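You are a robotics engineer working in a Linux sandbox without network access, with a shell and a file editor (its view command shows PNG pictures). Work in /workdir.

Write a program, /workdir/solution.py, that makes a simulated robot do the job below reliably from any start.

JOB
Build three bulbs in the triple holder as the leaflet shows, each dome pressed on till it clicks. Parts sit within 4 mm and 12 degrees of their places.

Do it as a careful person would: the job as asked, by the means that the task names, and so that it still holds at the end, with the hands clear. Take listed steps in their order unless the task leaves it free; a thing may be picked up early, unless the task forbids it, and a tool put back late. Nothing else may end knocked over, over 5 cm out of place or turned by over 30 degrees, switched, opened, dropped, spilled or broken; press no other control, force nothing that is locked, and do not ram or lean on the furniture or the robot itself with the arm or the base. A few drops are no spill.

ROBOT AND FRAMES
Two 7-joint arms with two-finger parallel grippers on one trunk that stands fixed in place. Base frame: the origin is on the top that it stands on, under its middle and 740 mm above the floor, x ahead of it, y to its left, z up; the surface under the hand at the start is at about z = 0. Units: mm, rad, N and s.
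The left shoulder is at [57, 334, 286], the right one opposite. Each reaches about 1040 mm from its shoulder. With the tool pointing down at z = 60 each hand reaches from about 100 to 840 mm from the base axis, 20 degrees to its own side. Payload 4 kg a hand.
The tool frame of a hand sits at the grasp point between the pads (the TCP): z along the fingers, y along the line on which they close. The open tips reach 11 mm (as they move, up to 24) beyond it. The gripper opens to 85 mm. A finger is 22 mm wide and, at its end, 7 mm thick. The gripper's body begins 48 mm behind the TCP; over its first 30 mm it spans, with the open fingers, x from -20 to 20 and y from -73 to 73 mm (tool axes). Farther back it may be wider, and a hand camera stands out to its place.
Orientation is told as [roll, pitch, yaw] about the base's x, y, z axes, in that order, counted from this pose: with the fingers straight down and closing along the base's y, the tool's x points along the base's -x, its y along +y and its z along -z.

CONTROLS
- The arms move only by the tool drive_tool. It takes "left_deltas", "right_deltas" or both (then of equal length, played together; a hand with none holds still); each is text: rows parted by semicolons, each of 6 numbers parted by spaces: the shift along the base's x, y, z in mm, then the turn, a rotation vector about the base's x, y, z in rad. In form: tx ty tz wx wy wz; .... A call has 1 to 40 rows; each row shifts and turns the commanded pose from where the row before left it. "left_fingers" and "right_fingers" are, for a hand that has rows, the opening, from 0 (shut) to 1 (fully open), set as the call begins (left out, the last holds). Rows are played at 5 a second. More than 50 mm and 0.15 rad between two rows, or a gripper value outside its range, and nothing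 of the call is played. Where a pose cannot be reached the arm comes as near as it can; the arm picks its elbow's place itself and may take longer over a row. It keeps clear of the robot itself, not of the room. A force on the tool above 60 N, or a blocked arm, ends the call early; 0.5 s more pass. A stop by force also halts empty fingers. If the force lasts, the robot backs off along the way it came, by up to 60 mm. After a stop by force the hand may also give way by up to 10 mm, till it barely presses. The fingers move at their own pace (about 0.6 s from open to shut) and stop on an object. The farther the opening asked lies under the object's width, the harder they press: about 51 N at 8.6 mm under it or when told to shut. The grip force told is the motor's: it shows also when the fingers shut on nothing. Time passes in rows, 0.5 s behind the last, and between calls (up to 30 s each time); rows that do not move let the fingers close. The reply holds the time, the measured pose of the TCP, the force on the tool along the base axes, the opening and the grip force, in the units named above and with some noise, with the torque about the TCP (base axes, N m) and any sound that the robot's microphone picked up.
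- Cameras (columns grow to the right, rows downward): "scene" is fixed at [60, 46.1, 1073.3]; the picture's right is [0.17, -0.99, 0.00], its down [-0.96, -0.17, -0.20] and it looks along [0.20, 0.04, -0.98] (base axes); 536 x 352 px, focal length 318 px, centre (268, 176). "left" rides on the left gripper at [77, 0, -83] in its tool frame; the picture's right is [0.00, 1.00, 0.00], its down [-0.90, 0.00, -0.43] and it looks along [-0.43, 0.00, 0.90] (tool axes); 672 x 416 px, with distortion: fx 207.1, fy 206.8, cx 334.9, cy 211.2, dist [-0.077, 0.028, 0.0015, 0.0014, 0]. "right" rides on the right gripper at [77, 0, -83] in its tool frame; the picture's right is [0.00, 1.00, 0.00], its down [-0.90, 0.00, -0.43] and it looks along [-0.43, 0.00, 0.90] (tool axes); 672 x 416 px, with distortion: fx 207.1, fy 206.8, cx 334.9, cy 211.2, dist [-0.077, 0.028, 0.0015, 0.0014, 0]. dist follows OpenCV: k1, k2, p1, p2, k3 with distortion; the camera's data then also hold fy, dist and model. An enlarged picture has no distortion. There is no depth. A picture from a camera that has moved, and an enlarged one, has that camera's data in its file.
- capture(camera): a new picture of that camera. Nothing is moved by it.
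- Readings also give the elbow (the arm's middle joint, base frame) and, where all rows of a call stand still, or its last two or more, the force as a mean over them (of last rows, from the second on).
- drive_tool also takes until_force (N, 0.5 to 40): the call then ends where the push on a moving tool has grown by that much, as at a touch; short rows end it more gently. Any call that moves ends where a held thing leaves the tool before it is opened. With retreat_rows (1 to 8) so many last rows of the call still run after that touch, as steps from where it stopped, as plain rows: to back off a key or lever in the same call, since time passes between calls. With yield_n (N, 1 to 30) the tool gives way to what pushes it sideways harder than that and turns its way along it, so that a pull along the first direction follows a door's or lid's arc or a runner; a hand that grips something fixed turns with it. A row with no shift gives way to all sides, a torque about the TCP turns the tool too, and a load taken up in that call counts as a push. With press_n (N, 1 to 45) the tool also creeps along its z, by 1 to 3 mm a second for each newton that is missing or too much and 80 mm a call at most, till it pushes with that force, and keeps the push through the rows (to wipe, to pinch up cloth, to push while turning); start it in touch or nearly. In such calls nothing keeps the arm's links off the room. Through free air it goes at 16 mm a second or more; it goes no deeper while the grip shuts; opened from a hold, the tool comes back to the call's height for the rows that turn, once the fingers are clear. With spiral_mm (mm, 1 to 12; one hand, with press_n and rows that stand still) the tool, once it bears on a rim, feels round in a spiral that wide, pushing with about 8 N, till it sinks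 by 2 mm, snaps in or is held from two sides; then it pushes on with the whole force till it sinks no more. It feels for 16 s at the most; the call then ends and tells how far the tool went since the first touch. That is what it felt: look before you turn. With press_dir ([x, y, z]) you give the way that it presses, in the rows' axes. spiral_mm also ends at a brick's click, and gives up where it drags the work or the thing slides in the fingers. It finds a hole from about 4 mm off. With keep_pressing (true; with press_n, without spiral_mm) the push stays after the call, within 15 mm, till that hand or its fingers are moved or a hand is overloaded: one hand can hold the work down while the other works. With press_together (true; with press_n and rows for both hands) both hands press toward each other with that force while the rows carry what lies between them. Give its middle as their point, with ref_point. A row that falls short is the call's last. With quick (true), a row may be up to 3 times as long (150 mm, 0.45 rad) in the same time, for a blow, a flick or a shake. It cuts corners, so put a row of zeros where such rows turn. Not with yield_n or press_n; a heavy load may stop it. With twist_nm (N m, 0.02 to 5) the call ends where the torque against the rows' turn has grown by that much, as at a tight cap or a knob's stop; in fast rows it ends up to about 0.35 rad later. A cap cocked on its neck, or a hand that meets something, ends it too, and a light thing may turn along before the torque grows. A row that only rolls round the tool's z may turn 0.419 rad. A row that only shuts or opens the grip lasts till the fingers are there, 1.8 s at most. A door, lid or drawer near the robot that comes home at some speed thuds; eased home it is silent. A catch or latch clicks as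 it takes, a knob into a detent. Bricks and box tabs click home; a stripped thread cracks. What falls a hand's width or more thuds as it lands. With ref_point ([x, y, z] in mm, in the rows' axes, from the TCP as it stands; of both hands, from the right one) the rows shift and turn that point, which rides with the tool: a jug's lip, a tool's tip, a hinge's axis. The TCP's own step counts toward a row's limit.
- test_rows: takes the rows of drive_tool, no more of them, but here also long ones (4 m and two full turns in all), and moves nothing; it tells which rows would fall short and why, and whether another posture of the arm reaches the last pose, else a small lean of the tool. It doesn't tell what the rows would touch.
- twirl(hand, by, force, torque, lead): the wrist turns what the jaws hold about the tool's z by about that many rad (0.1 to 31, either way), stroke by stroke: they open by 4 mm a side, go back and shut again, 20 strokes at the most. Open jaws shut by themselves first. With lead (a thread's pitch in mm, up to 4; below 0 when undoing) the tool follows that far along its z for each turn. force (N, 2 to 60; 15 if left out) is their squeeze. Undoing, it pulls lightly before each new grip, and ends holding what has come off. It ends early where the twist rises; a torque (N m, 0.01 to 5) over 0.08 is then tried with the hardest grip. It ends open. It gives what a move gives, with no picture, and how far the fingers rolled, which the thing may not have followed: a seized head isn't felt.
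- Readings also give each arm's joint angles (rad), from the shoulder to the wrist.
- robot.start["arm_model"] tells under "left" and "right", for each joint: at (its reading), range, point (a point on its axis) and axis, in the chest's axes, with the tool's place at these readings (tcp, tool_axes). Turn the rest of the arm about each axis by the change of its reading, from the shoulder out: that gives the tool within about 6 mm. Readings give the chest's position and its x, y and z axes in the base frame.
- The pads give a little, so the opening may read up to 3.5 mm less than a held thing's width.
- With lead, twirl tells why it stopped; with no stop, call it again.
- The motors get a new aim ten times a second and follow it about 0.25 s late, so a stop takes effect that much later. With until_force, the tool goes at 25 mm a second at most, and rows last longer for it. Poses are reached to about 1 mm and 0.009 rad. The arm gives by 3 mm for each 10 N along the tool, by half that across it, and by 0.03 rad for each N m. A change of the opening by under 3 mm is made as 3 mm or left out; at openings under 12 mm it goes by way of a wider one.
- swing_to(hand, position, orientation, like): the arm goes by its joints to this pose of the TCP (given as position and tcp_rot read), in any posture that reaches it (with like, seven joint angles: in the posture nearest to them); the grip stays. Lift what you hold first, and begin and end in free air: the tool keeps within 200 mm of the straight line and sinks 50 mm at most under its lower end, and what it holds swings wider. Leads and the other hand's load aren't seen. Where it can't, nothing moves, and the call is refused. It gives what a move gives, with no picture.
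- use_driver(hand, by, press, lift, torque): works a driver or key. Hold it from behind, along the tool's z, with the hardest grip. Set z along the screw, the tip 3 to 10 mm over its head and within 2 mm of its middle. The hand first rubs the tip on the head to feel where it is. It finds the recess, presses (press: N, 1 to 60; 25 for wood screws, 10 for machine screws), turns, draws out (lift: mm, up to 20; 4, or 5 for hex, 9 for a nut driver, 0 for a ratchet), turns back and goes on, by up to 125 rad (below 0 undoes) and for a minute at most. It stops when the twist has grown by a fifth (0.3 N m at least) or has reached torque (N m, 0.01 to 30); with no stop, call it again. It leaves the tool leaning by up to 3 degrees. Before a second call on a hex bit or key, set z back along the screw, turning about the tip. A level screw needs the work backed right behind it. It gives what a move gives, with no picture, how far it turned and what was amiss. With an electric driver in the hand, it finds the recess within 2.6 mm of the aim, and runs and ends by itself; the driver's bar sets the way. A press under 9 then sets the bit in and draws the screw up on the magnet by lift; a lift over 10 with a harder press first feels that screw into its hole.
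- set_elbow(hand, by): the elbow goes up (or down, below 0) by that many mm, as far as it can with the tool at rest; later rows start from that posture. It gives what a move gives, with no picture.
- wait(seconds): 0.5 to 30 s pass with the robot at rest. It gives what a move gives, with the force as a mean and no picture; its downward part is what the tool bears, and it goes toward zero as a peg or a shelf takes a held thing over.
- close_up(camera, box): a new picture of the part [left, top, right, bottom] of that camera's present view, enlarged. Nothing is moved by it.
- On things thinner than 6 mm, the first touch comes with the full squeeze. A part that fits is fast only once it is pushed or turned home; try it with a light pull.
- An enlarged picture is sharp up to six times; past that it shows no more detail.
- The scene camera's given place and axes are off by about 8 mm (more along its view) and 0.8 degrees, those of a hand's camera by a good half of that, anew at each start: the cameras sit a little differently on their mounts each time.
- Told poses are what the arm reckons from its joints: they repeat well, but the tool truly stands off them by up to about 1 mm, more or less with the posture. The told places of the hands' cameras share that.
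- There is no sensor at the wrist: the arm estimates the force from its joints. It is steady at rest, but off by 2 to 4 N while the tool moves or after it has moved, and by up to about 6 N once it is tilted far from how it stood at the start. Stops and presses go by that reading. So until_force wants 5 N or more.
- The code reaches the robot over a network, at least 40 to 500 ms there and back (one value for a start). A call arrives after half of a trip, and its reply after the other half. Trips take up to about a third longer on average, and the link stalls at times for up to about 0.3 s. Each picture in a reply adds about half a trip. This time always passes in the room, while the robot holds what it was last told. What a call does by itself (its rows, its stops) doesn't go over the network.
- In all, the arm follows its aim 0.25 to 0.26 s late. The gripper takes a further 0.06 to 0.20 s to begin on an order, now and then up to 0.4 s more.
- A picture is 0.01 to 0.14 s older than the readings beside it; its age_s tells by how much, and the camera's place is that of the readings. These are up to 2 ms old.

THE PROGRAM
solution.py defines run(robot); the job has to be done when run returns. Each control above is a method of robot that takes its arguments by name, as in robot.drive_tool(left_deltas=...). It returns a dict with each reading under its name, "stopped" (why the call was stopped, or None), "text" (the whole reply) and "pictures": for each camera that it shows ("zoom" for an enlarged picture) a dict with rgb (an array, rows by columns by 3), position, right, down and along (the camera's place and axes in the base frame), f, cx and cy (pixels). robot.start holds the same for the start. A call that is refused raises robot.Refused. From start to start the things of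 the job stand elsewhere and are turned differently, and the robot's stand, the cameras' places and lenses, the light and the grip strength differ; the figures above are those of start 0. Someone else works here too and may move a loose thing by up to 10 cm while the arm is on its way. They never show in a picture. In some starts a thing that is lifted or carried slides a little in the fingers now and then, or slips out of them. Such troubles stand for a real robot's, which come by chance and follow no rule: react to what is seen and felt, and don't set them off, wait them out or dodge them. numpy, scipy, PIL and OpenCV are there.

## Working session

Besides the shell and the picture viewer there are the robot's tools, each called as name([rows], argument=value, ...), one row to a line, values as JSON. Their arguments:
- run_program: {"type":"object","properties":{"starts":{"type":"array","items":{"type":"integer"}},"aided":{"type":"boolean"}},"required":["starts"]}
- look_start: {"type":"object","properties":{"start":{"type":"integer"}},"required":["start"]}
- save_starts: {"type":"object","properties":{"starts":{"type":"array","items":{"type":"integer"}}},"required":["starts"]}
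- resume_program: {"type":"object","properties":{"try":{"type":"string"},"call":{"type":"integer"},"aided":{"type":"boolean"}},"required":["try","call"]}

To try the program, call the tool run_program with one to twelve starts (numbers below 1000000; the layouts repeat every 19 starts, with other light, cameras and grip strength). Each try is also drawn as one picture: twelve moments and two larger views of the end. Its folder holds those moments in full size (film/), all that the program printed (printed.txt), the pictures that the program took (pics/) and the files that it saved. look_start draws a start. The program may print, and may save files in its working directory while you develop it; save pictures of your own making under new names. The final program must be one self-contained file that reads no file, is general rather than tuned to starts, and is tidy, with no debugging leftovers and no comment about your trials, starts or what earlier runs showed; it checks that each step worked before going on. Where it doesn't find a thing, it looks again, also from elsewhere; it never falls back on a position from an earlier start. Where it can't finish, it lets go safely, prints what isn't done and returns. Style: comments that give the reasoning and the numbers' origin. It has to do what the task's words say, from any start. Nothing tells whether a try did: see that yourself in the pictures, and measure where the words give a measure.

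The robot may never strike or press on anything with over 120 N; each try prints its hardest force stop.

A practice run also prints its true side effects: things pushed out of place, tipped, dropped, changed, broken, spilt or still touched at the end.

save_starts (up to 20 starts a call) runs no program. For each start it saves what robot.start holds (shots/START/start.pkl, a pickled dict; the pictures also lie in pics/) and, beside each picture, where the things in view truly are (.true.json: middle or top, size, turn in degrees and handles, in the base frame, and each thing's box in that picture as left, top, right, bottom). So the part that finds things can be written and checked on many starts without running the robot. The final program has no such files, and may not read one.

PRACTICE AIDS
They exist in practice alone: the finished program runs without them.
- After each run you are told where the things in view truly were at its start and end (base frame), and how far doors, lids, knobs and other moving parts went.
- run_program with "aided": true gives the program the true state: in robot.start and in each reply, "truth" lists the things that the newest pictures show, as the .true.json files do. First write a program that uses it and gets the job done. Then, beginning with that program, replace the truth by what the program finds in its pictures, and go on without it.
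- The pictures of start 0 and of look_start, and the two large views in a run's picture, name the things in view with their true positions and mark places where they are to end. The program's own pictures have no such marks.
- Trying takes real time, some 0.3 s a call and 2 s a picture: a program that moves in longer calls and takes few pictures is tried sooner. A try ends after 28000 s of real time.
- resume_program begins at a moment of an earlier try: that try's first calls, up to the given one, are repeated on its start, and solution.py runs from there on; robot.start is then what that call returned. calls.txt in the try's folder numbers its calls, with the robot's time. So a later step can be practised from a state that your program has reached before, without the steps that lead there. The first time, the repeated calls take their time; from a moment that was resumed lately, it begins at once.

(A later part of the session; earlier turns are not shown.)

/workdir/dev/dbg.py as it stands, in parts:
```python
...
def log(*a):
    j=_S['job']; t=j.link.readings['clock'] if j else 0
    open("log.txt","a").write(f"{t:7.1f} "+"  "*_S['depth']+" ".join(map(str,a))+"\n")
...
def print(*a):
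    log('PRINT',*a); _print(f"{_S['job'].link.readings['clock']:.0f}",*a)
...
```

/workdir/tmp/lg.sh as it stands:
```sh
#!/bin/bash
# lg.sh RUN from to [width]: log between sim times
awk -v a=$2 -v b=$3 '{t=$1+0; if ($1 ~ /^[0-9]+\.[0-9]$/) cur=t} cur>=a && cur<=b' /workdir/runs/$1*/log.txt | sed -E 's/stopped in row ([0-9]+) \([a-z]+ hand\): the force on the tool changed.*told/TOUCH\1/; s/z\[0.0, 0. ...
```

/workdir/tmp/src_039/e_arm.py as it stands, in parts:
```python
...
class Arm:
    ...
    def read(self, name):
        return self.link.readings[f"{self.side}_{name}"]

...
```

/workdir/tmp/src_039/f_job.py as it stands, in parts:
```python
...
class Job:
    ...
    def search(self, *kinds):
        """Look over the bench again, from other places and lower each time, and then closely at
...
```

run_program(starts=[107,108,109,110,111,112,113,114], aided=true)

```text
start 107: the program ran to its end; ended at 2121 s after 1091 calls; force stops 0; side effects: none; picture: runs/040_start107/film.png
truly, at the start (base frame, mm): bulb housing middle [175.0, -48.0, 35.0], turned -160.0 degrees; lamp driver middle [219.0, -286.0, 19.0], turned 141.0 degrees; diode plate middle [430.0, -377.0, 8.0], turned -2.0 degrees; bulb housing middle [311.0, 193.0, 35.0], turned 71.0 degrees; lamp driver middle [367.0, -404.0, 19.0], turned -23.0 degrees; diode plate middle [96.0, -167.0, 8.0], turned 38.0 degrees; bulb housing middle [404.0, -228.0, 35.0], turned 6.0 degrees; lamp driver middle [454.0, -470.0, 19.0], turned 142.0 degrees; diode plate middle [331.0, -546.0, 8.0], turned 124.0 degrees; bulb dome middle [400.0, -125.0, 16.0], turned 4.0 degrees; bulb dome middle [509.0, 61.0, 16.0], turned 96.0 degrees; bulb dome middle [515.0, 216.0, 16.0],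 turned 55.0 degrees; leaflet middle [587.0, -282.0, 133.0], turned -88.0 degrees; driver board block middle [250.0, -450.0, 9.0], turned -90.0 degrees; housing board middle [275.0, 140.0, 11.0], turned -69.0 degrees
truly, at the end (base frame, mm): bulb housing middle [300.0, -175.0, 59.0], turned 91.0 degrees; bulb housing middle [300.0, -85.0, 59.0], turned 90.0 degrees; diode plate middle [300.0, -85.0, 98.0], turned 38.0 degrees; bulb housing middle [300.0, -265.0, 59.0], turned 90.0 degrees; bulb dome middle [300.0, -265.0, 104.0], turned -25.0 degrees; bulb dome middle [300.0, -175.0, 104.0], turned 66.0 degrees; bulb dome middle [396.0, -26.0, 16.0], turned 170.0 degrees; driver board block middle [250.0, -450.0, 9.0], turned -90.0 degrees
drop housing [ 403. -230.  130.]
188 Trying again: a housing slipped.
198 Trying again: a housing is not in its place.
drop driver [280. -93. 170.]
552 Trying again: a driver slipped.
574 Trying again: a driver is not in its place.
drop diode plate [ 430. -379.  141.]
875 Trying again: a diode plate slipped.
884 Trying again: a diode plate is not in its place.
drop dome [399.  93.  97.]
1129 Trying again: a dome slipped.
1138 Trying again: a dome is not in its place.
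1222 Trying again: a dome is not where it was.
1293 Trying again: a dome is not where it was.
1372 Trying again: a dome is not where it was.
1447 Trying again: a dome is not where it was.
1522 Trying again: a dome is not where it was.
1598 Trying again: a dome is not where it was.
1671 Trying again: a dome is not where it was.
1744 Trying again: a dome is not where it was.
1816 Trying again: a dome is not where it was.
1891 Trying again: a dome is not where it was.
1964 Trying again: a dome is not where it was.
2036 Trying again: a dome is not where it was.
2110 Stopped: a dome is not where it was. Not fitted: 1 of the domes.
filled [4, 4, 3] views 190 calls 695 cpu 159 wall 1966

start 108: the program ran to its end; ended at 893 s after 658 calls; force stops 0; side effects: none; picture: runs/040_start108/film.png
truly, at the start (base frame, mm): bulb housing middle [454.0, 59.0, 35.0], turned -58.0 degrees; lamp driver middle [377.0, -226.0, 19.0], turned -164.0 degrees; diode plate middle [393.0, -145.0, 8.0], turned -159.0 degrees; bulb housing middle [160.0, -19.0, 35.0], turned 135.0 degrees; lamp driver middle [377.0, -285.0, 19.0], turned 157.0 degrees; diode plate middle [366.0, -531.0, 8.0], turned -52.0 degrees; bulb housing middle [175.0, 214.0, 35.0], turned -25.0 degrees; lamp driver middle [373.0, -464.0, 19.0], turned 143.0 degrees; diode plate middle [179.0, -383.0, 8.0], turned -101.0 degrees; bulb dome middle [139.0, -175.0, 16.0], turned -163.0 degrees; bulb dome middle [567.0, 119.0, 16.0], turned 75.0 degrees; bulb dome middle [348.0, 150.0, 16.0], turned 173.0 degrees; leaflet middle [577.0, -224.0, 133.0], turned -85.0 degrees; housing board middle [260.0, 120.0, 11.0], turned -90.0 degrees
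truly, at the end (base frame, mm): bulb housing middle [300.0, -175.0, 59.0], turned -89.0 degrees; bulb housing middle [300.0, -264.0, 59.0], turned 89.0 degrees; bulb housing middle [300.0, -85.0, 59.0], turned 91.0 degrees; bulb dome middle [300.0, -264.0, 104.0], turned -162.0 degrees; bulb dome middle [300.0, -175.0, 104.0], turned 63.0 degrees; bulb dome middle [300.0, -85.0, 104.0], turned 142.0 degrees; driver board block middle [250.0, -450.0, 9.0], turned -90.0 degrees
drop housing [233. -36. 119.]
227 Trying again: a housing slipped.
234 Trying again: a housing is not in its place.
drop driver [ 320. -358.  139.]
510 Trying again: a driver slipped.
524 Trying again: a driver is not in its place.
drop diode plate [397.  36. 170.]
700 Trying again: a diode plate slipped.
706 Trying again: a diode plate is not in its place.
drop dome [ 138. -174.   48.]
752 Trying again: a dome slipped.
758 Trying again: a dome is not in its place.
887 All three bulbs are built.
filled [4, 4, 4] views 110 calls 435 cpu 73 wall 853

start 109: the program ran to its end; ended at 1072 s after 632 calls; force stops 0; side effects: none; picture: runs/040_start109/film.png
truly, at the start (base frame, mm): bulb housing middle [70.0, 99.0, 35.0], turned 46.0 degrees; lamp driver middle [188.0, -351.0, 19.0], turned -140.0 degrees; diode plate middle [395.0, -304.0, 8.0], turned -15.0 degrees; bulb housing middle [181.0, -129.0, 35.0], turned 149.0 degrees; lamp driver middle [356.0, -452.0, 19.0], turned -46.0 degrees; diode plate middle [397.0, -186.0, 8.0], turned -93.0 degrees; bulb housing middle [411.0, -105.0, 35.0], turned -148.0 degrees; lamp driver middle [348.0, -510.0, 19.0], turned 76.0 degrees; diode plate middle [360.0, -394.0, 8.0], turned 78.0 degrees; bulb dome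 middle [377.0, 178.0, 16.0], turned 46.0 degrees; bulb dome middle [432.0, -15.0, 16.0], turned -160.0 degrees; bulb dome middle [105.0, -26.0, 16.0], turned 175.0 degrees; housing board middle [260.0, 120.0, 11.0], turned -90.0 degrees; leaflet middle [616.0, -174.0, 133.0], turned -93.0 degrees; driver board block middle [250.0, -450.0, 9.0], turned -90.0 degrees
truly, at the end (base frame, mm): bulb housing middle [300.0, -85.0, 59.0], turned -90.0 degrees; lamp driver middle [300.0, -86.0, 69.0], turned -89.0 degrees; diode plate middle [395.0, -304.0, 8.0], turned -15.0 degrees; bulb housing middle [300.0, -265.0, 59.0], turned -90.0 degrees; lamp driver middle [325.0, -226.0, 23.0], turned -81.0 degrees; diode plate middle [397.0, -186.0, 8.0], turned -93.0 degrees; bulb housing middle [300.0, -175.0, 59.0], turned -90.0 degrees; lamp driver middle [299.0, -265.0, 69.0], turned -89.0 degrees; diode plate middle [360.0, -394.0, 8.0], turned 78.0 degrees; bulb dome middle [377.0, 178.0, 16.0], turned 46.0 degrees; bulb dome middle [432.0, -15.0, 16.0], turned -160.0 degrees; bulb dome middle [106.0, -13.0, 16.0], turned 177.0 degrees; driver board block middle [250.0, -450.0, 9.0], turned -90.0 degrees
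drop housing [ 196. -158.  101.]
189 Trying again: a housing slipped.
198 Trying again: a housing is not in its place.
drop driver [ 301. -232.  170.]
597 Trying again: a driver slipped.
616 Trying again: a driver is not in its place.
721 Trying again: a driver has moved.
728 Trying again: there was no room to take a driver.
841 Trying again: there was no room to take a driver.
863 Trying again: there was no room to take a driver.
885 Trying again: there was no room to take a driver.
905 Trying again: there was no room to take a driver.
926 Trying again: there was no room to take a driver.
948 Trying again: there was no room to take a driver.
970 Trying again: there was no room to take a driver.
992 Trying again: there was no room to take a driver.
1013 Trying again: there was no room to take a driver.
1033 Trying again: there was no room to take a driver.
1054 Stopped: there was no room to take a driver. Not fitted: 1 of the drivers, 3 of the diode plates, 3 of the domes.
filled [2, 1, 2] views 133 calls 369 cpu 191 wall 1067

start 110: the program ran to its end; ended at 1166 s after 690 calls; force stops 0; side effects: none; picture: runs/040_start110/film.png
truly, at the start (base frame, mm): bulb housing middle [135.0, -18.0, 35.0], turned -171.0 degrees; lamp driver middle [147.0, -269.0, 19.0], turned -168.0 degrees; diode plate middle [142.0, -205.0, 8.0], turned 121.0 degrees; bulb housing middle [142.0, -120.0, 35.0], turned 139.0 degrees; lamp driver middle [61.0, -256.0, 19.0], turned 34.0 degrees; diode plate middle [344.0, -424.0, 8.0], turned -149.0 degrees; bulb housing middle [189.0, 74.0, 35.0], turned -55.0 degrees; diode plate middle [376.0, -272.0, 8.0], turned 85.0 degrees; bulb dome middle [371.0, -189.0, 16.0], turned -91.0 degrees; bulb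 dome middle [435.0, 201.0, 16.0], turned 161.0 degrees; bulb dome middle [358.0, 68.0, 16.0], turned -166.0 degrees; leaflet middle [542.0, -157.0, 133.0], turned -86.0 degrees; driver board block middle [200.0, -450.0, 9.0], turned -90.0 degrees
truly, at the end (base frame, mm): bulb housing middle [250.0, -85.0, 59.0], turned -90.0 degrees; lamp driver middle [147.0, -269.0, 19.0], turned -168.0 degrees; diode plate middle [146.0, -215.0, 8.0], turned 122.0 degrees; bulb housing middle [139.0, -163.0, 20.0], turned 145.0 degrees; lamp driver middle [61.0, -256.0, 19.0], turned 34.0 degrees; diode plate middle [344.0, -424.0, 8.0], turned -149.0 degrees; bulb housing middle [126.0, -83.0, 35.0], turned -56.0 degrees; lamp driver middle [122.0, -441.0, 19.0], turned 7.0 degrees; diode plate middle [376.0, -272.0, 8.0], turned 85.0 degrees; bulb dome middle [371.0, -189.0, 16.0], turned -91.0 degrees; bulb dome middle [435.0, 201.0, 16.0], turned 161.0 degrees; bulb dome middle [358.0, 68.0, 16.0], turned -166.0 degrees; driver board block middle [200.0, -450.0, 9.0], turned -90.0 degrees
drop housing [235.  11. 129.]
184 Trying again: a housing slipped.
194 Trying again: a housing is not in its place.
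483 Trying again: a housing is not where it was.
606 Trying again: no housing was found.
614 Trying again: a housing is not in its place.
712 Trying again: no housing was found.
720 Trying again: a housing is not in its place.
827 Trying again: no housing was found.
835 Trying again: a housing is not in its place.
935 Trying again: no housing was found.
942 Trying again: a housing is not in its place.
1046 Trying again: no housing was found.
1054 Trying again: a housing is not in its place.
1151 Trying again: no housing was found.
1158 Stopped: a housing is not in its place. Not fitted: 2 of the housings, 3 of the drivers, 3 of the diode plates, 3 of the domes.
filled [0, 0, 1] views 160 calls 352 cpu 125 wall 1135

start 111: the program ran to its end; ended at 1783 s after 1078 calls; force stops 0; side effects: none; picture: runs/040_start111/film.png
truly, at the start (base frame, mm): bulb housing middle [174.0, 264.0, 35.0], turned 69.0 degrees; lamp driver middle [89.0, -603.0, 19.0], turned 39.0 degrees; diode plate middle [270.0, -552.0, 8.0], turned -164.0 degrees; bulb housing middle [324.0, -35.0, 35.0], turned -17.0 degrees; lamp driver middle [272.0, -453.0, 19.0], turned 44.0 degrees; diode plate middle [328.0, -477.0, 8.0], turned -171.0 degrees; bulb housing middle [22.0, -152.0, 35.0], turned -121.0 degrees; lamp driver middle [350.0, -331.0, 19.0], turned 41.0 degrees; diode plate middle [380.0, -645.0, 8.0], turned -5.0 degrees; bulb dome middle [383.0, 59.0, 16.0], turned 153.0 degrees; bulb dome middle [282.0, 292.0, 16.0], turned 146.0 degrees; bulb dome middle [304.0, 192.0, 16.0], turned 86.0 degrees; leaflet middle [573.0, -227.0, 133.0], turned -90.0 degrees; housing board middle [210.0, 70.0, 11.0], turned -90.0 degrees
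truly, at the end (base frame, mm): bulb housing middle [250.0, -135.0, 59.0], turned 89.0 degrees; diode plate middle [251.0, -225.0, 98.0], turned -163.0 degrees; bulb housing middle [250.0, -225.0, 59.0], turned -88.0 degrees; diode plate middle [250.0, -134.0, 98.0], turned -85.0 degrees; bulb housing middle [250.0, -315.0, 59.0], turned -90.0 degrees; bulb dome middle [250.0, -315.0, 104.0], turned 121.0 degrees; bulb dome middle [250.0, -135.0, 104.0], turned 89.0 degrees; bulb dome middle [250.0, -225.0, 104.0], turned -110.0 degrees; driver board block middle [200.0, -500.0, 9.0], turned -90.0 degrees
275 Trying again: a housing has moved.
drop housing [295. -90. 130.]
403 Trying again: a housing slipped.
411 Trying again: a housing is not in its place.
drop driver [ 249. -260.  169.]
639 Trying again: a driver slipped.
657 Trying again: a driver is not in its place.
drop diode plate [390. -59. 170.]
949 Trying again: a diode plate slipped.
956 Trying again: a diode plate is not in its place.
drop dome [296. 160. 169.]
1092 Trying again: a dome slipped.
1142 Trying again: a dome is not in its place.
1214 Trying again: a dome is not where it was.
1275 Trying again: a dome is not where it was.
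1334 Trying again: a dome is not where it was.
1393 Trying again: a dome is not where it was.
1455 Trying again: a dome is not where it was.
1520 Trying again: a dome is not where it was.
1581 Trying again: a dome is not where it was.
1644 Trying again: a dome is not where it was.
1774 All three bulbs are built.
filled [4, 4, 4] views 179 calls 704 cpu 157 wall 1747

start 112: the program ran to its end; ended at 1900 s after 1246 calls; force stops 0; side effects: none; picture: runs/040_start112/film.png
truly, at the start (base frame, mm): bulb housing middle [36.0, 201.0, 35.0], turned 115.0 degrees; lamp driver middle [322.0, -222.0, 19.0], turned -77.0 degrees; diode plate middle [19.0, -221.0, 8.0], turned -104.0 degrees; bulb housing middle [370.0, 158.0, 35.0], turned 13.0 degrees; lamp driver middle [344.0, -172.0, 19.0], turned -153.0 degrees; diode plate middle [391.0, -459.0, 8.0], turned 9.0 degrees; bulb housing middle [170.0, -198.0, 35.0], turned -65.0 degrees; lamp driver middle [297.0, -402.0, 19.0], turned 166.0 degrees; bulb dome middle [111.0, -5.0, 16.0], turned 178.0 degrees; bulb dome middle [130.0, -84.0, 16.0], turned -91.0 degrees; bulb dome middle [346.0, 17.0, 16.0], turned -126.0 degrees; leaflet middle [505.0, -174.0, 133.0], turned -90.0 degrees; housing board middle [210.0, 170.0, 11.0], turned -90.0 degrees
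truly, at the end (base frame, mm): bulb housing middle [250.0, -34.0, 59.0], turned 91.0 degrees; bulb housing middle [250.0, -125.0, 59.0], turned -90.0 degrees; bulb housing middle [250.0, -215.0, 59.0], turned -90.0 degrees; diode plate middle [250.0, -35.0, 98.0], turned -117.0 degrees; bulb dome middle [250.0, -125.0, 104.0], turned 118.0 degrees; bulb dome middle [250.0, -215.0, 104.0], turned 178.0 degrees; bulb dome middle [306.0, 65.0, 16.0], turned 155.0 degrees; driver board block middle [200.0, -400.0, 9.0], turned -90.0 degrees
256 Trying again: a housing has moved.
drop housing [346.  72. 130.]
388 Trying again: a housing slipped.
396 Trying again: a housing is not in its place.
drop driver [ 269. -248.  170.]
530 Trying again: a driver slipped.
546 Trying again: a driver is not in its place.
drop diode plate [355.  98.  74.]
883 Trying again: a diode plate slipped.
891 Trying again: a diode plate is not in its place.
941 Trying again: the diode plate does not go in.
959 Trying again: a diode plate is not in its place.
drop dome [344.  16. 140.]
1107 Trying again: a dome slipped.
1112 Trying again: a dome is not in its place.
1355 Trying again: a dome is not where it was.
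1398 Trying again: a dome is not where it was.
1438 Trying again: a dome is not where it was.
1480 Trying again: a dome is not where it was.
1524 Trying again: a dome is not where it was.
1569 Trying again: a dome is not where it was.
1614 Trying again: a dome is not where it was.
1676 Trying again: a dome is not where it was.
1714 Trying again: a dome is not where it was.
1759 Trying again: a dome is not where it was.
1805 Trying again: a dome is not where it was.
1850 Trying again: a dome is not where it was.
1892 Stopped: a dome is not where it was. Not fitted: 1 of the domes.
filled [4, 4, 3] views 217 calls 815 cpu 195 wall 1982

start 113: the program ran to its end; ended at 1106 s after 667 calls; force stops 0; side effects: none; picture: runs/040_start113/film.png
truly, at the start (base frame, mm): bulb housing middle [385.0, 224.0, 35.0], turned 95.0 degrees; lamp driver middle [389.0, -312.0, 19.0], turned -102.0 degrees; diode plate middle [94.0, -153.0, 8.0], turned -90.0 degrees; bulb housing middle [204.0, 365.0, 35.0], turned -11.0 degrees; lamp driver middle [347.0, -447.0, 19.0], turned 58.0 degrees; diode plate middle [329.0, -393.0, 8.0], turned 48.0 degrees; bulb housing middle [112.0, 77.0, 35.0], turned -19.0 degrees; lamp driver middle [270.0, -304.0, 19.0], turned -29.0 degrees; diode plate middle [170.0, -584.0, 8.0], turned 27.0 degrees; bulb dome middle [384.0, -54.0, 16.0], turned -148.0 degrees; bulb dome middle [368.0, 95.0, 16.0], turned -162.0 degrees; bulb dome middle [87.0, -73.0, 16.0], turned -151.0 degrees; leaflet middle [570.0, -101.0, 133.0], turned -88.0 degrees; housing board middle [210.0, 170.0, 11.0], turned -90.0 degrees
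truly, at the end (base frame, mm): bulb housing middle [250.0, -125.0, 59.0], turned 94.0 degrees; bulb housing middle [250.0, -35.0, 59.0], turned 90.0 degrees; bulb housing middle [250.0, -215.0, 59.0], turned -89.0 degrees; bulb dome middle [250.0, -125.0, 104.0], turned -147.0 degrees; bulb dome middle [250.0, -35.0, 104.0], turned 167.0 degrees; bulb dome middle [250.0, -215.0, 104.0], turned -132.0 degrees; driver board block middle [200.0, -400.0, 9.0], turned -90.0 degrees
drop housing [273.  67. 118.]
313 Trying again: a housing slipped.
322 Trying again: a housing is not in its place.
drop driver [ 347. -446.  141.]
578 Trying again: a driver slipped.
599 Trying again: a driver is not in its place.
drop diode plate [  94. -151.   72.]
714 Trying again: a diode plate slipped.
726 Trying again: a diode plate is not in its place.
drop dome [105. -94.  64.]
1028 Trying again: a dome slipped.
1037 Trying again: a dome is not in its place.
1094 All three bulbs are built.
filled [4, 4, 4] views 114 calls 437 cpu 76 wall 1057

start 114: the program ran to its end; ended at 1650 s after 1062 calls; force stops 0; side effects: none; picture: runs/040_start114/film.png
truly, at the start (base frame, mm): bulb housing middle [440.0, 64.0, 35.0], turned 79.0 degrees; lamp driver middle [440.0, -289.0, 19.0], turned -134.0 degrees; diode plate middle [450.0, -43.0, 8.0], turned -94.0 degrees; bulb housing middle [138.0, 12.0, 35.0], turned -98.0 degrees; lamp driver middle [467.0, -334.0, 19.0], turned -51.0 degrees; diode plate middle [367.0, -245.0, 8.0], turned -12.0 degrees; bulb housing middle [521.0, 177.0, 35.0], turned -133.0 degrees; lamp driver middle [185.0, -191.0, 19.0], turned 170.0 degrees; diode plate middle [438.0, -236.0, 8.0], turned 152.0 degrees; bulb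 dome middle [406.0, -130.0, 16.0], turned 134.0 degrees; bulb dome middle [428.0, 140.0, 16.0], turned -179.0 degrees; bulb dome middle [439.0, 335.0, 16.0], turned 93.0 degrees; leaflet middle [601.0, -101.0, 133.0], turned -91.0 degrees; housing board middle [260.0, 220.0, 11.0], turned -90.0 degrees; driver board block middle [250.0, -350.0, 9.0], turned -90.0 degrees
truly, at the end (base frame, mm): bulb housing middle [300.0, -75.0, 59.0], turned 90.0 degrees; lamp driver middle [287.0, -117.0, 26.0], turned -72.0 degrees; diode plate middle [450.0, -43.0, 8.0], turned -94.0 degrees; bulb housing middle [300.0, -165.0, 59.0], turned -90.0 degrees; lamp driver middle [300.0, -164.0, 69.0], turned 90.0 degrees; diode plate middle [367.0, -245.0, 8.0], turned -12.0 degrees; bulb housing middle [300.0, 15.0, 59.0], turned 90.0 degrees; lamp driver middle [299.0, 16.0, 69.0], turned 90.0 degrees; diode plate middle [438.0, -236.0, 8.0], turned 152.0 degrees; bulb dome middle [406.0, -130.0, 16.0], turned 134.0 degrees; bulb dome middle [428.0, 140.0, 16.0], turned -179.0 degrees; bulb dome middle [439.0, 335.0, 16.0], turned 93.0 degrees; driver board block middle [250.0, -350.0, 9.0], turned -90.0 degrees
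drop housing [211. -96. 114.]
192 Trying again: a housing slipped.
200 Trying again: a housing is not in its place.
225 Trying again: there was no room to take a housing.
330 Trying again: a housing is not where it was.
drop driver [ 300. -131.  170.]
564 Trying again: a driver slipped.
578 Trying again: a driver is not in its place.
658 Trying again: a driver is not where it was.
729 Trying again: a driver is not where it was.
832 Trying again: a driver is not where it was.
914 Trying again: there was no room to take a driver.
949 Trying again: a driver is not where it was.
1034 Trying again: a driver is not where it was.
1115 Trying again: a driver is not where it was.
1208 Trying again: a driver is not where it was.
1286 Trying again: a driver is not where it was.
1387 Trying again: a driver is not where it was.
1467 Trying again: a driver is not where it was.
1560 Trying again: a driver is not where it was.
1640 Stopped: a driver is not where it was. Not fitted: 1 of the drivers, 3 of the diode plates, 3 of the domes.
filled [2, 1, 2] views 227 calls 592 cpu 171 wall 1664
```

```bash
cd /workdir; cat tmp/crop.py | head -30; python tmp/crop.py 040_start107,396,-26,16,1200,1300,6 040_start112,306,65,16,1340,1400,6 040_start110,132,-120,30,470,720,12 2>&1 | cut -c1-200 | tail -30
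```

```text
# crop.py RUN x y z r [t0 t1]: best crops of a place from the run's last views
exec(open('/workdir/tmp/off.py').read())
import re
ims=[]
for spec in sys.argv[1:]:
    run,x,y,z,t0,t1,N=spec.split(','); P=np.array([x,y,z],float)
    ns=[int(m[2]) for l in open(f'/workdir/runs/{run}/log.txt') if (m:=re.match(r'\s*([\d.]+)\s+V(\d+) ',l)) and float(t0)<=float(m[1])<=float(t1)]
    vs=[V(run,n) for n in ns[:40]]; vs=[v for v in vs if v.shows(v.pixels(P+ring(12,0,6))).all()]
    vs.sort(key=lambda v:-v.scale(P)*v.steepness(P)**2); pick=[]
    for v in vs:
        if all(np.linalg.norm(v.camera()[0]-w.camera()[0])>40 for w in pick): pick.append(v)
    for v in pick[:int(N)]:
        im=bgr(v)
        for p in scan(v,v.room):
            if apart(p.middle,P)<80: marks(v,[p.kind.edge],p.pose,im); print(run,v.n,p.kind.name,p.middle.round(1),p.pose[2,2].round(2),round(p.score,2))
        u,w=v.pixels(P).astype(int); r=int(75*v.scale(P)); im=cv2.copyMakeBorder(im,900,900,900,900,0)[w+900-r:w+900+r,u+900-r:u+900+r]
        im=cv2.resize(im,(330,330),interpolation=cv2.INTER_CUBIC); cv2.putText(im,f'{run[9:]}:{v.n}',(3,18),0,0.6,(0,255,255),2); ims.append(im)
tile(ims,4)
040_start107 124 dome [428.2  -2.9  11. ] 1.0 0.5
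040_start112 148 dome [308.1  64.2  21.2] -1.0 0.79
040_start112 143 dome [307.1  63.6  21.2] -1.0 0.74
040_start112 145 dome [312.5  59.5  11. ] 1.0 0.49
040_start110 56 dome [125.9 -84.5  11. ] 1.0 0.77
040_start110 85 housing [ 135.2 -186.2   26.6] 0.28 0.6
040_start110 85 housing [126.3 -83.   12.3] -1.0 0.62
040_start110 80 housing [ 134.7 -187.4   26.6] 0.28 0.57
040_start110 58 housing [ 134.3 -187.4   26.6] 0.28 0.39
040_start110 62 housing [ 134.5 -187.2   26.6] 0.28 0.39
040_start110 62 housing [124.3 -91.6  26.6] 0.28 0.42
040_start110 81 dome [125.5 -89.7  11. ] 1.0 0.62
040_start110 63 dome [119.4 -86.5  11. ] 1.0 0.72
040_start110 63 housing [ 133.3 -187.9   26.6] 0.28 0.67
040_start110 61 dome [118.9 -75.8  11. ] 1.0 0.62
```

View /workdir/tmp/m.png

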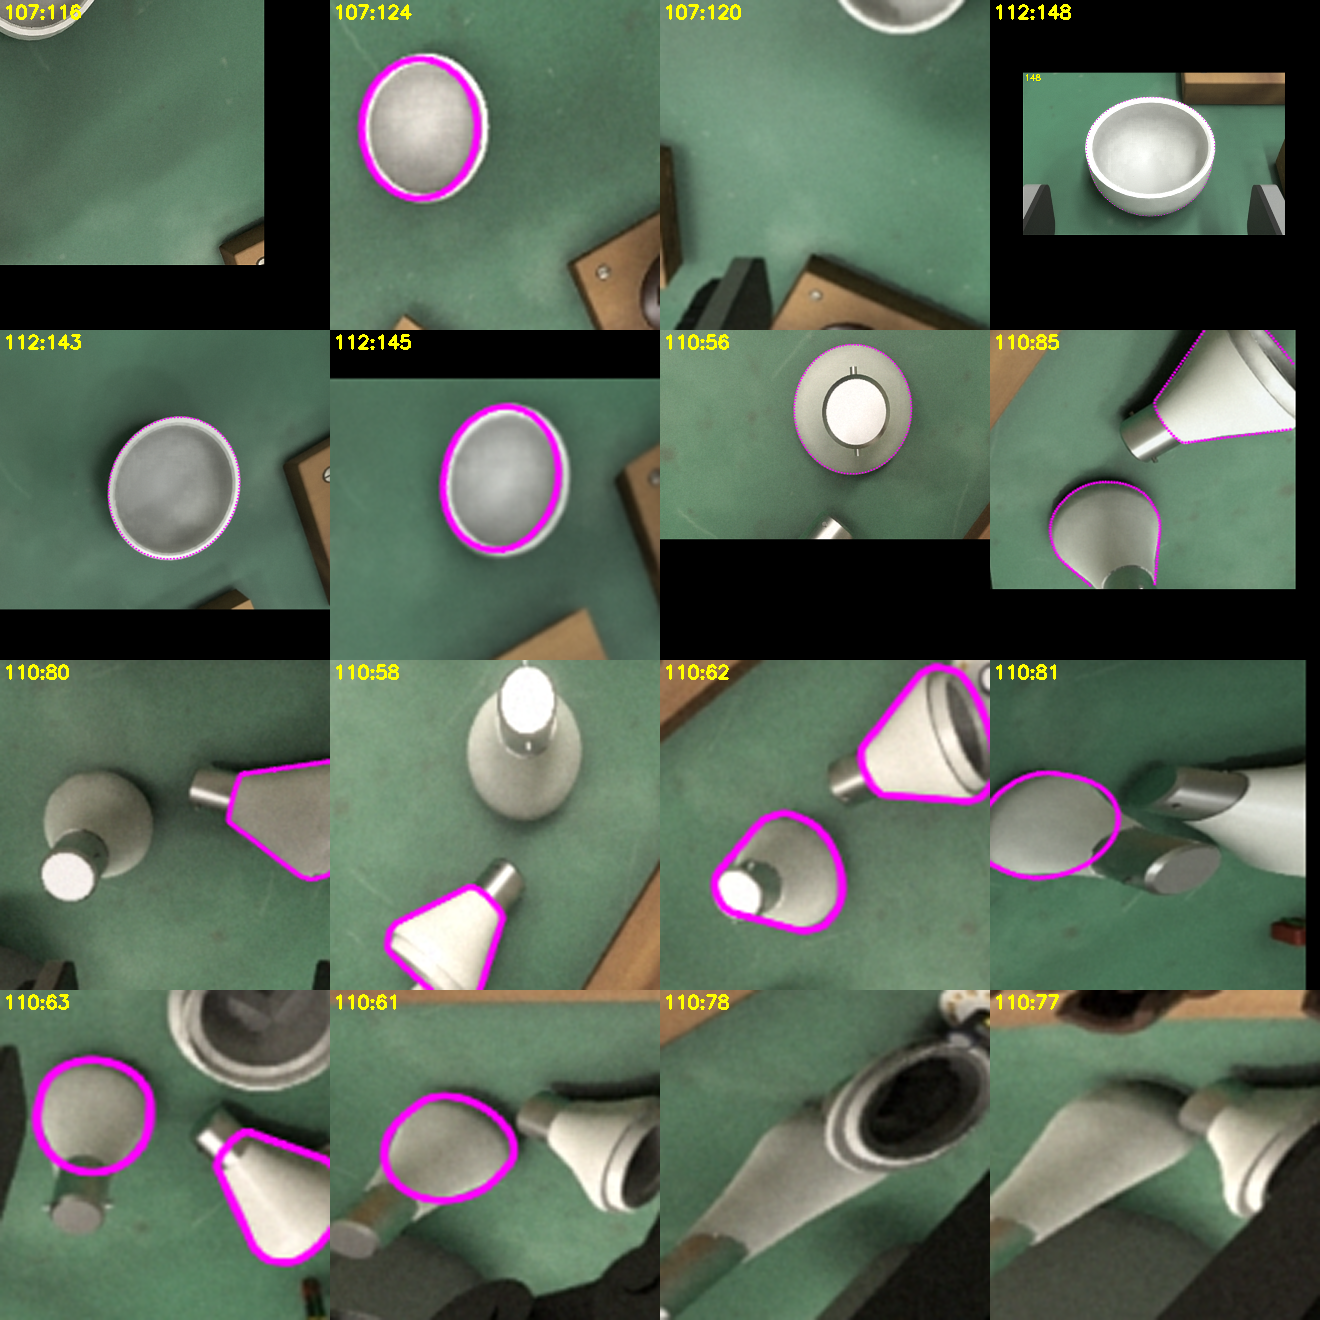

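```bash
cd /workdir && tmp/lg.sh 040_start107 1138 1296 150 | grep -v "^     *<d[ri]\|V[0-9]* \(left\|right\) f\|-> None\|note_parts\|-> left\|-> right\|face" | cut -c1-150 | head -70
```

```text
 1138.1     . drive l 4  [262.4, -18.0, 170.9] F [1.1, -0.9, 2.1] g 49.2 q3 -0.344 ez 672   
 1138.1   is_home V111 dome P[300.48 -84.68   0.  ]h90.1
 1138.1     -> False
 1138.1   is_home V111 diode plate P[300.48 -84.68   0.  ]h90.1
 1138.1     -> True
 1138.1   !! a dome is not in its place
 1138.1 PRINT Trying again: a dome is not in its place.
 1138.1 recover
 1141.0     . drive l 3  [223.3, 49.0, 218.4] F [1.2, 0.0, 2.1] g 49.2 q3 -0.386 ez 701   
 1141.0   TRUTH 
                    <dome [382.5  34.8  11. ] yaw -0 zz 1.00 s0.58 t0.44 o1> cpu0.2
 1141.0 next_pair dome
 1141.0   -> (<dome [382.5  34.8  11. ] yaw -0 zz 1.00 s0.58 t0.44 o1>, 2)
 1141.0 inspect <dome [382.5  34.8  11. ] yaw -0 zz 1.00 s0.58 t0.44 o1>
 1144.4     . drive l 5  [316.8, 72.9, 131.4] F [-1.2, -0.8, 0.5] g 49.2 q3 -0.195 ez 675   
 1144.4   TRUTH 
                    <dome [375.   28.9  21.2] yaw -180 zz -1.00 s0.74 t1.26 o1> cpu0.4
 1144.4   -> <dome [375.   28.9  21.2] yaw -180 zz -1.00 s0.74 t1.26 o1>
 1144.4 fetch <dome [375.   28.9  21.2] yaw -180 zz -1.00 s0.74 t1.26 o1> 2
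 1152.4   . drive l 9  [264.2, 335.7, 270.8] F [0.5, -2.0, 0.8] g 49.2 q3 0.168 ez 697   
 1155.2   . drive l 9  [214.9, 599.0, 410.4] F [-0.5, 0.6, 0.6] g 49.2 q3 0.834 ez 706   
 1158.5   . swing l 1  [215.0, 598.6, 410.7] F [-0.2, 0.7, 0.4] g 49.2 q3 0.403 ez 707   
 1160.7   . drive r 3 {'fingers': 0.79} [216.0, -598.3, 409.3] F [-1.7, -1.1, 0.1] g 67.2 q3 0.593 ez 707   
 1164.6   . drive r 8  [393.7, -463.9, 329.1] F [-2.4, -0.5, -2.3] g 67.2 q3 0.218 ez 702   
 1168.0   . drive r 9  [451.0, -214.1, 249.4] F [-2.5, 1.9, -3.4] g 67.2 q3 -0.66 ez 703   
 1171.5   . drive r 9  [325.7, 42.5, 171.4] F [-4.5, 2.8, -3.8] g 67.2 q3 -0.586 ez 540   
 1173.5   . set_e r 1 {'by': 31.54} [325.8, 42.3, 171.3] F [-4.8, 2.0, -3.4] g 67.2 q3 -0.154 ez 569   
 1176.0   . drive r 4  [324.5, 42.5, 48.1] F [-4.5, 2.1, -3.4] g 67.2 q3 -0.112 ez 472   
 1176.0   take <dome [375.   28.9  21.2] yaw -180 zz -1.00 s0.74 t1.26 o1> Pick(right h-15 l68 w53.9)
 1179.4     . drive r 9 {'until_force': 12} [360.9, 32.9, 33.2] F [-5.6, 1.6, -1.8] g 67.2 q3 -0.07 ez 460   
 1181.4     . drive r 3 {'fingers': 0.57} [360.5, 33.1, 32.9] F [-4.7, 2.8, -2.7] g 52.4 q3 -0.068 ez 459   
 1182.9     . drive r 3  [360.1, 32.6, 58.5] F [-3.4, 2.3, -2.5] g 52.4 q3 -0.073 ez 483   
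 1182.9   -> (right, None)  cpu3.1
 1182.9 set_down right
 1186.4   . drive r 2  [319.9, 43.2, 75.2] F [-3.9, 1.9, -3.7] g 52.4 q3 -0.112 ez 494   
 1189.8   . drive r 12  [378.6, 48.1, 80.9] F [-2.9, 1.9, -3.3] g 52.4 q3 -0.321 ez 481   
 1193.1   . drive r 12  [436.7, 53.1, 88.2] F [-1.7, 1.3, -2.3] g 52.4 q3 -0.318 ez 396   
 1194.2   . drive r 1  [440.2, 46.1, 83.7] F [-3.9, 1.1, -1.2] g 52.4 q3 -0.318 ez 399   
 1197.5   . drive r 11 {'until_force': 6} [440.4, 46.0, 67.7] F [-2.4, 0.0, -0.9] g 52.4 q3 -0.314 ez 390   
 1199.5   . drive r 3 {'fingers': 0.77} [440.4, 46.0, 67.8] F [-2.4, 0.0, -0.8] g 65.6 q3 -0.314 ez 390   
 1201.5   . drive r 5  [422.4, 76.3, 85.4] F [-3.6, 0.7, -2.2] g 65.6 q3 -0.307 ez 379   
 1201.5 next_pair dome
 1201.5   -> (<dome [450.  30.  11.] yaw 0 zz 1.00 s1.00 t0.50 o1>, 2)
 1201.5 inspect <dome [450.  30.  11.] yaw 0 zz 1.00 s1.00 t0.50 o1>
 1204.9     . drive r 9  [353.3, -148.6, 193.8] F [-1.7, 0.4, -1.8] g 65.6 q3 -0.168 ez 658   
 1207.8     . drive r 9  [283.3, -373.4, 301.7] F [-0.7, 0.5, -0.7] g 65.6 q3 0.187 ez 687   
 1210.6     . drive r 9  [215.7, -599.0, 410.3] F [-0.4, -1.1, -1.7] g 65.6 q3 1.232 ez 704   
 1215.2     . swing r 1  [215.5, -598.7, 410.4] F [-1.7, -2.1, -0.4] g 65.6 q3 0.449 ez 707   
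 1219.2     . drive l 9  [299.1, 334.3, 271.1] F [0.5, 0.0, 1.0] g 49.2 q3 -0.15 ez 704   
 1221.9     . drive l 9  [383.5, 68.5, 131.3] F [-0.3, -1.2, 0.6] g 49.2 q3 -0.436 ez 652   
 1221.9   TRUTH 
                    <dome [491.4  -8.7  21.2] yaw 180 zz -1.00 s0.63 t1.08 o1> cpu0.4
 1221.9   !! a dome is not where it was
 1221.9 PRINT Trying again: a dome is not where it was.
 1221.9 recover
 1226.5   . drive l 5  [383.1, 68.7, 170.7] F [0.7, -0.3, 0.9] g 49.2 q3 -0.463 ez 665   
 1228.5     . drive l 3  [316.3, 106.4, 217.6] F [-0.5, -0.9, 0.7] g 49.2 q3 -0.518 ez 697   
 1228.5   TRUTH 
                    <dome [491.4  -8.7  21.2] yaw 180 zz -1.00 s0.63 t1.08 o1> cpu0.0
 1228.5 next_pair dome
 1228.5   -> (<dome [491.4  -8.7  21.2] yaw 180 zz -1.00 s0.63 t1.08 o1>, 2)
 1228.5 inspect <dome [491.4  -8.7  21.2] yaw 180 zz -1.00 s0.63 t1.08 o1>
 1233.0     . drive l 8  [266.9, 353.0, 313.6] F [0.8, -0.5, 0.7] g 49.2 q3 -0.082 ez 695   
 1235.7     . drive l 8  [214.8, 598.8, 410.3] F [-0.5, -1.5, 0.8] g 49.2 q3 0.461 ez 707   
 1239.8     . drive r 10  [321.3, -323.9, 271.7] F [-1.5, -0.2, 0.0] g 65.6 q3 -0.131 ez 706   
 1242.8     . drive r 10  [423.5, -46.5, 130.6] F [-0.6, -1.3, -0.4] g 65.6 q3 -0.38 ez 636   
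 1242.8   TRUTH 
                    <dome [490.9 -10.7  21.2] yaw 180 zz -1.00 s0.72 t1.24 o1> cpu0.4
 1242.8   -> <dome [490.9 -10.7  21.2] yaw 180 zz -1.00 s0.72 t1.24 o1>
 1242.8 fetch <dome [490.9 -10.7  21.2] yaw 180 zz -1.00 s0.72 t1.24 o1> 2
```

```bash
cd /workdir && cat > tmp/t46.py <<'EOF'
import re,glob
for R in sorted(glob.glob('/workdir/runs/03[3-9]_start*')+glob.glob('/workdir/runs/04*_start*')):
    L=open(R+'/log.txt').read().split('\n'); out=[]
    for i,l in enumerate(L):
        m=re.search(r'take <(\w[\w ]*?) \[.*zz (\S+) .*Pick\(\w+ h\S+ l(\S+)',l)
        if m and float(m[2])<0.9:
            z=nx=None
            for k in L[i+1:i+140]:
                if ' take <' in k: break
                t=re.search(r"until_force': 6} \[\S+ \S+ (\S+)\]",k)
                if t and z is None: z=round(float(t[1]))
                t=re.search(r'-> <'+m[1]+r' \[.*zz (\S+)',k)
                if t and z is not None: nx=t[1]; break
            if z is not None: out.append(f'{m[1][:3]}{m[2]} l{m[3]} z{z}>{nx}')
    if out: print(R[14:],'; '.join(out))
EOF
python tmp/t46.py
```

```text
034_start51 hou0.28 l-30 z68>1.00
034_start54 hou0.28 l-30 z68>1.00
034_start56 hou0.28 l0 z29>0.28; hou0.28 l-22 z66>1.00
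034_start57 hou0.28 l-45 z33>0.28; hou0.28 l30 z66>1.00
035_start101 hou0.28 l-22 z65>1.00; dri0.00 l-38 z42>1.00; dio-0.73 l38 z41>1.00; dom-1.00 l-45 z38>-1.00; dom-1.00 l68 z66>1.00
035_start102 hou0.28 l15 z64>1.00; hou0.28 l52 z31>0.28; hou0.28 l52 z72>1.00
035_start105 hou0.28 l-45 z71>1.00; hou0.28 l30 z29>0.28; hou0.28 l30 z68>1.00
035_start106 dri0.00 l-30 z27>0.00; dri0.00 l-38 z39>1.00
037_start104 hou0.28 l0 z28>0.28; hou0.28 l38 z69>1.00
038_start102 dri0.00 l-22 z28>0.00; dri0.00 l-30 z38>1.00
039_start103 hou0.57 l-30 z68>1.00
040_start107 hou0.28 l38 z27>1.00; hou0.28 l-38 z69>1.00; dri0.00 l-38 z40>1.00; dom-1.00 l68 z68>-1.00; dom-1.00 l68 z67>-1.00; dom-1.00 l68 z66>-1.00; dom-1.00 l68 z67>-1.00; dom-1.00 l68 z67>-1.00; dom-1.00 l68 z66>-1.00; dom-1.00 l68 z67>-1.00; dom-1.00 l68 z66>-1.00; dom-1.00 l68 z68>-1.00; dom-1.00 l68 z67>-1.00; dom-1.00 l68 z67>-1.00; dom-1.00 l68 z67>-1.00; dom-1.00 l68 z68>None
040_start108 hou0.28 l52 z30>0.28; hou0.28 l38 z69>1.00
040_start109 hou0.28 l0 z30>0.28; hou0.28 l30 z66>1.00
040_start111 hou0.28 l-38 z31>0.28; hou0.28 l-38 z68>1.00; hou-0.03 l-30 z66>1.00; dri0.00 l-15 z28>0.00; dri0.00 l-30 z37>1.00; dom-1.00 l68 z66>-1.00; dom-1.00 l68 z68>-1.00; dom-1.00 l68 z68>-1.00; dom-1.00 l68 z67>-1.00; dom-1.00 l68 z67>-1.00; dom-1.00 l68 z67>-1.00; dom-1.00 l68 z67>-1.00; dom-1.00 l68 z68>1.00
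040_start112 hou0.28 l-45 z31>0.28; hou0.28 l-38 z68>1.00; hou0.28 l-38 z69>1.00; dri-0.00 l-30 z28>1.00; dri-0.00 l-22 z38>1.00; dom-1.00 l68 z66>-1.00; dom-1.00 l68 z67>1.00; dom-1.00 l68 z67>-1.00; dom-1.00 l68 z67>-1.00; dom-1.00 l68 z68>-1.00; dom-1.00 l68 z66>-1.00; dom-1.00 l68 z68>-1.00; dom-1.00 l68 z67>-1.00; dom-1.00 l68 z67>-1.00; dom-1.00 l68 z67>-1.00; dom-1.00 l68 z66>-1.00; dom-1.00 l68 z66>-1.00; dom-1.00 l68 z68>-1.00; dom-1.00 l68 z67>-1.00; dom-1.00 l68 z67>None
040_start113 hou0.28 l0 z26>0.28; hou0.28 l-38 z68>1.00; dri0.00 l-38 z40>1.00
040_start114 hou0.28 l0 z26>1.00; hou0.28 l0 z30>0.28; hou0.28 l-7 z64>1.00
```

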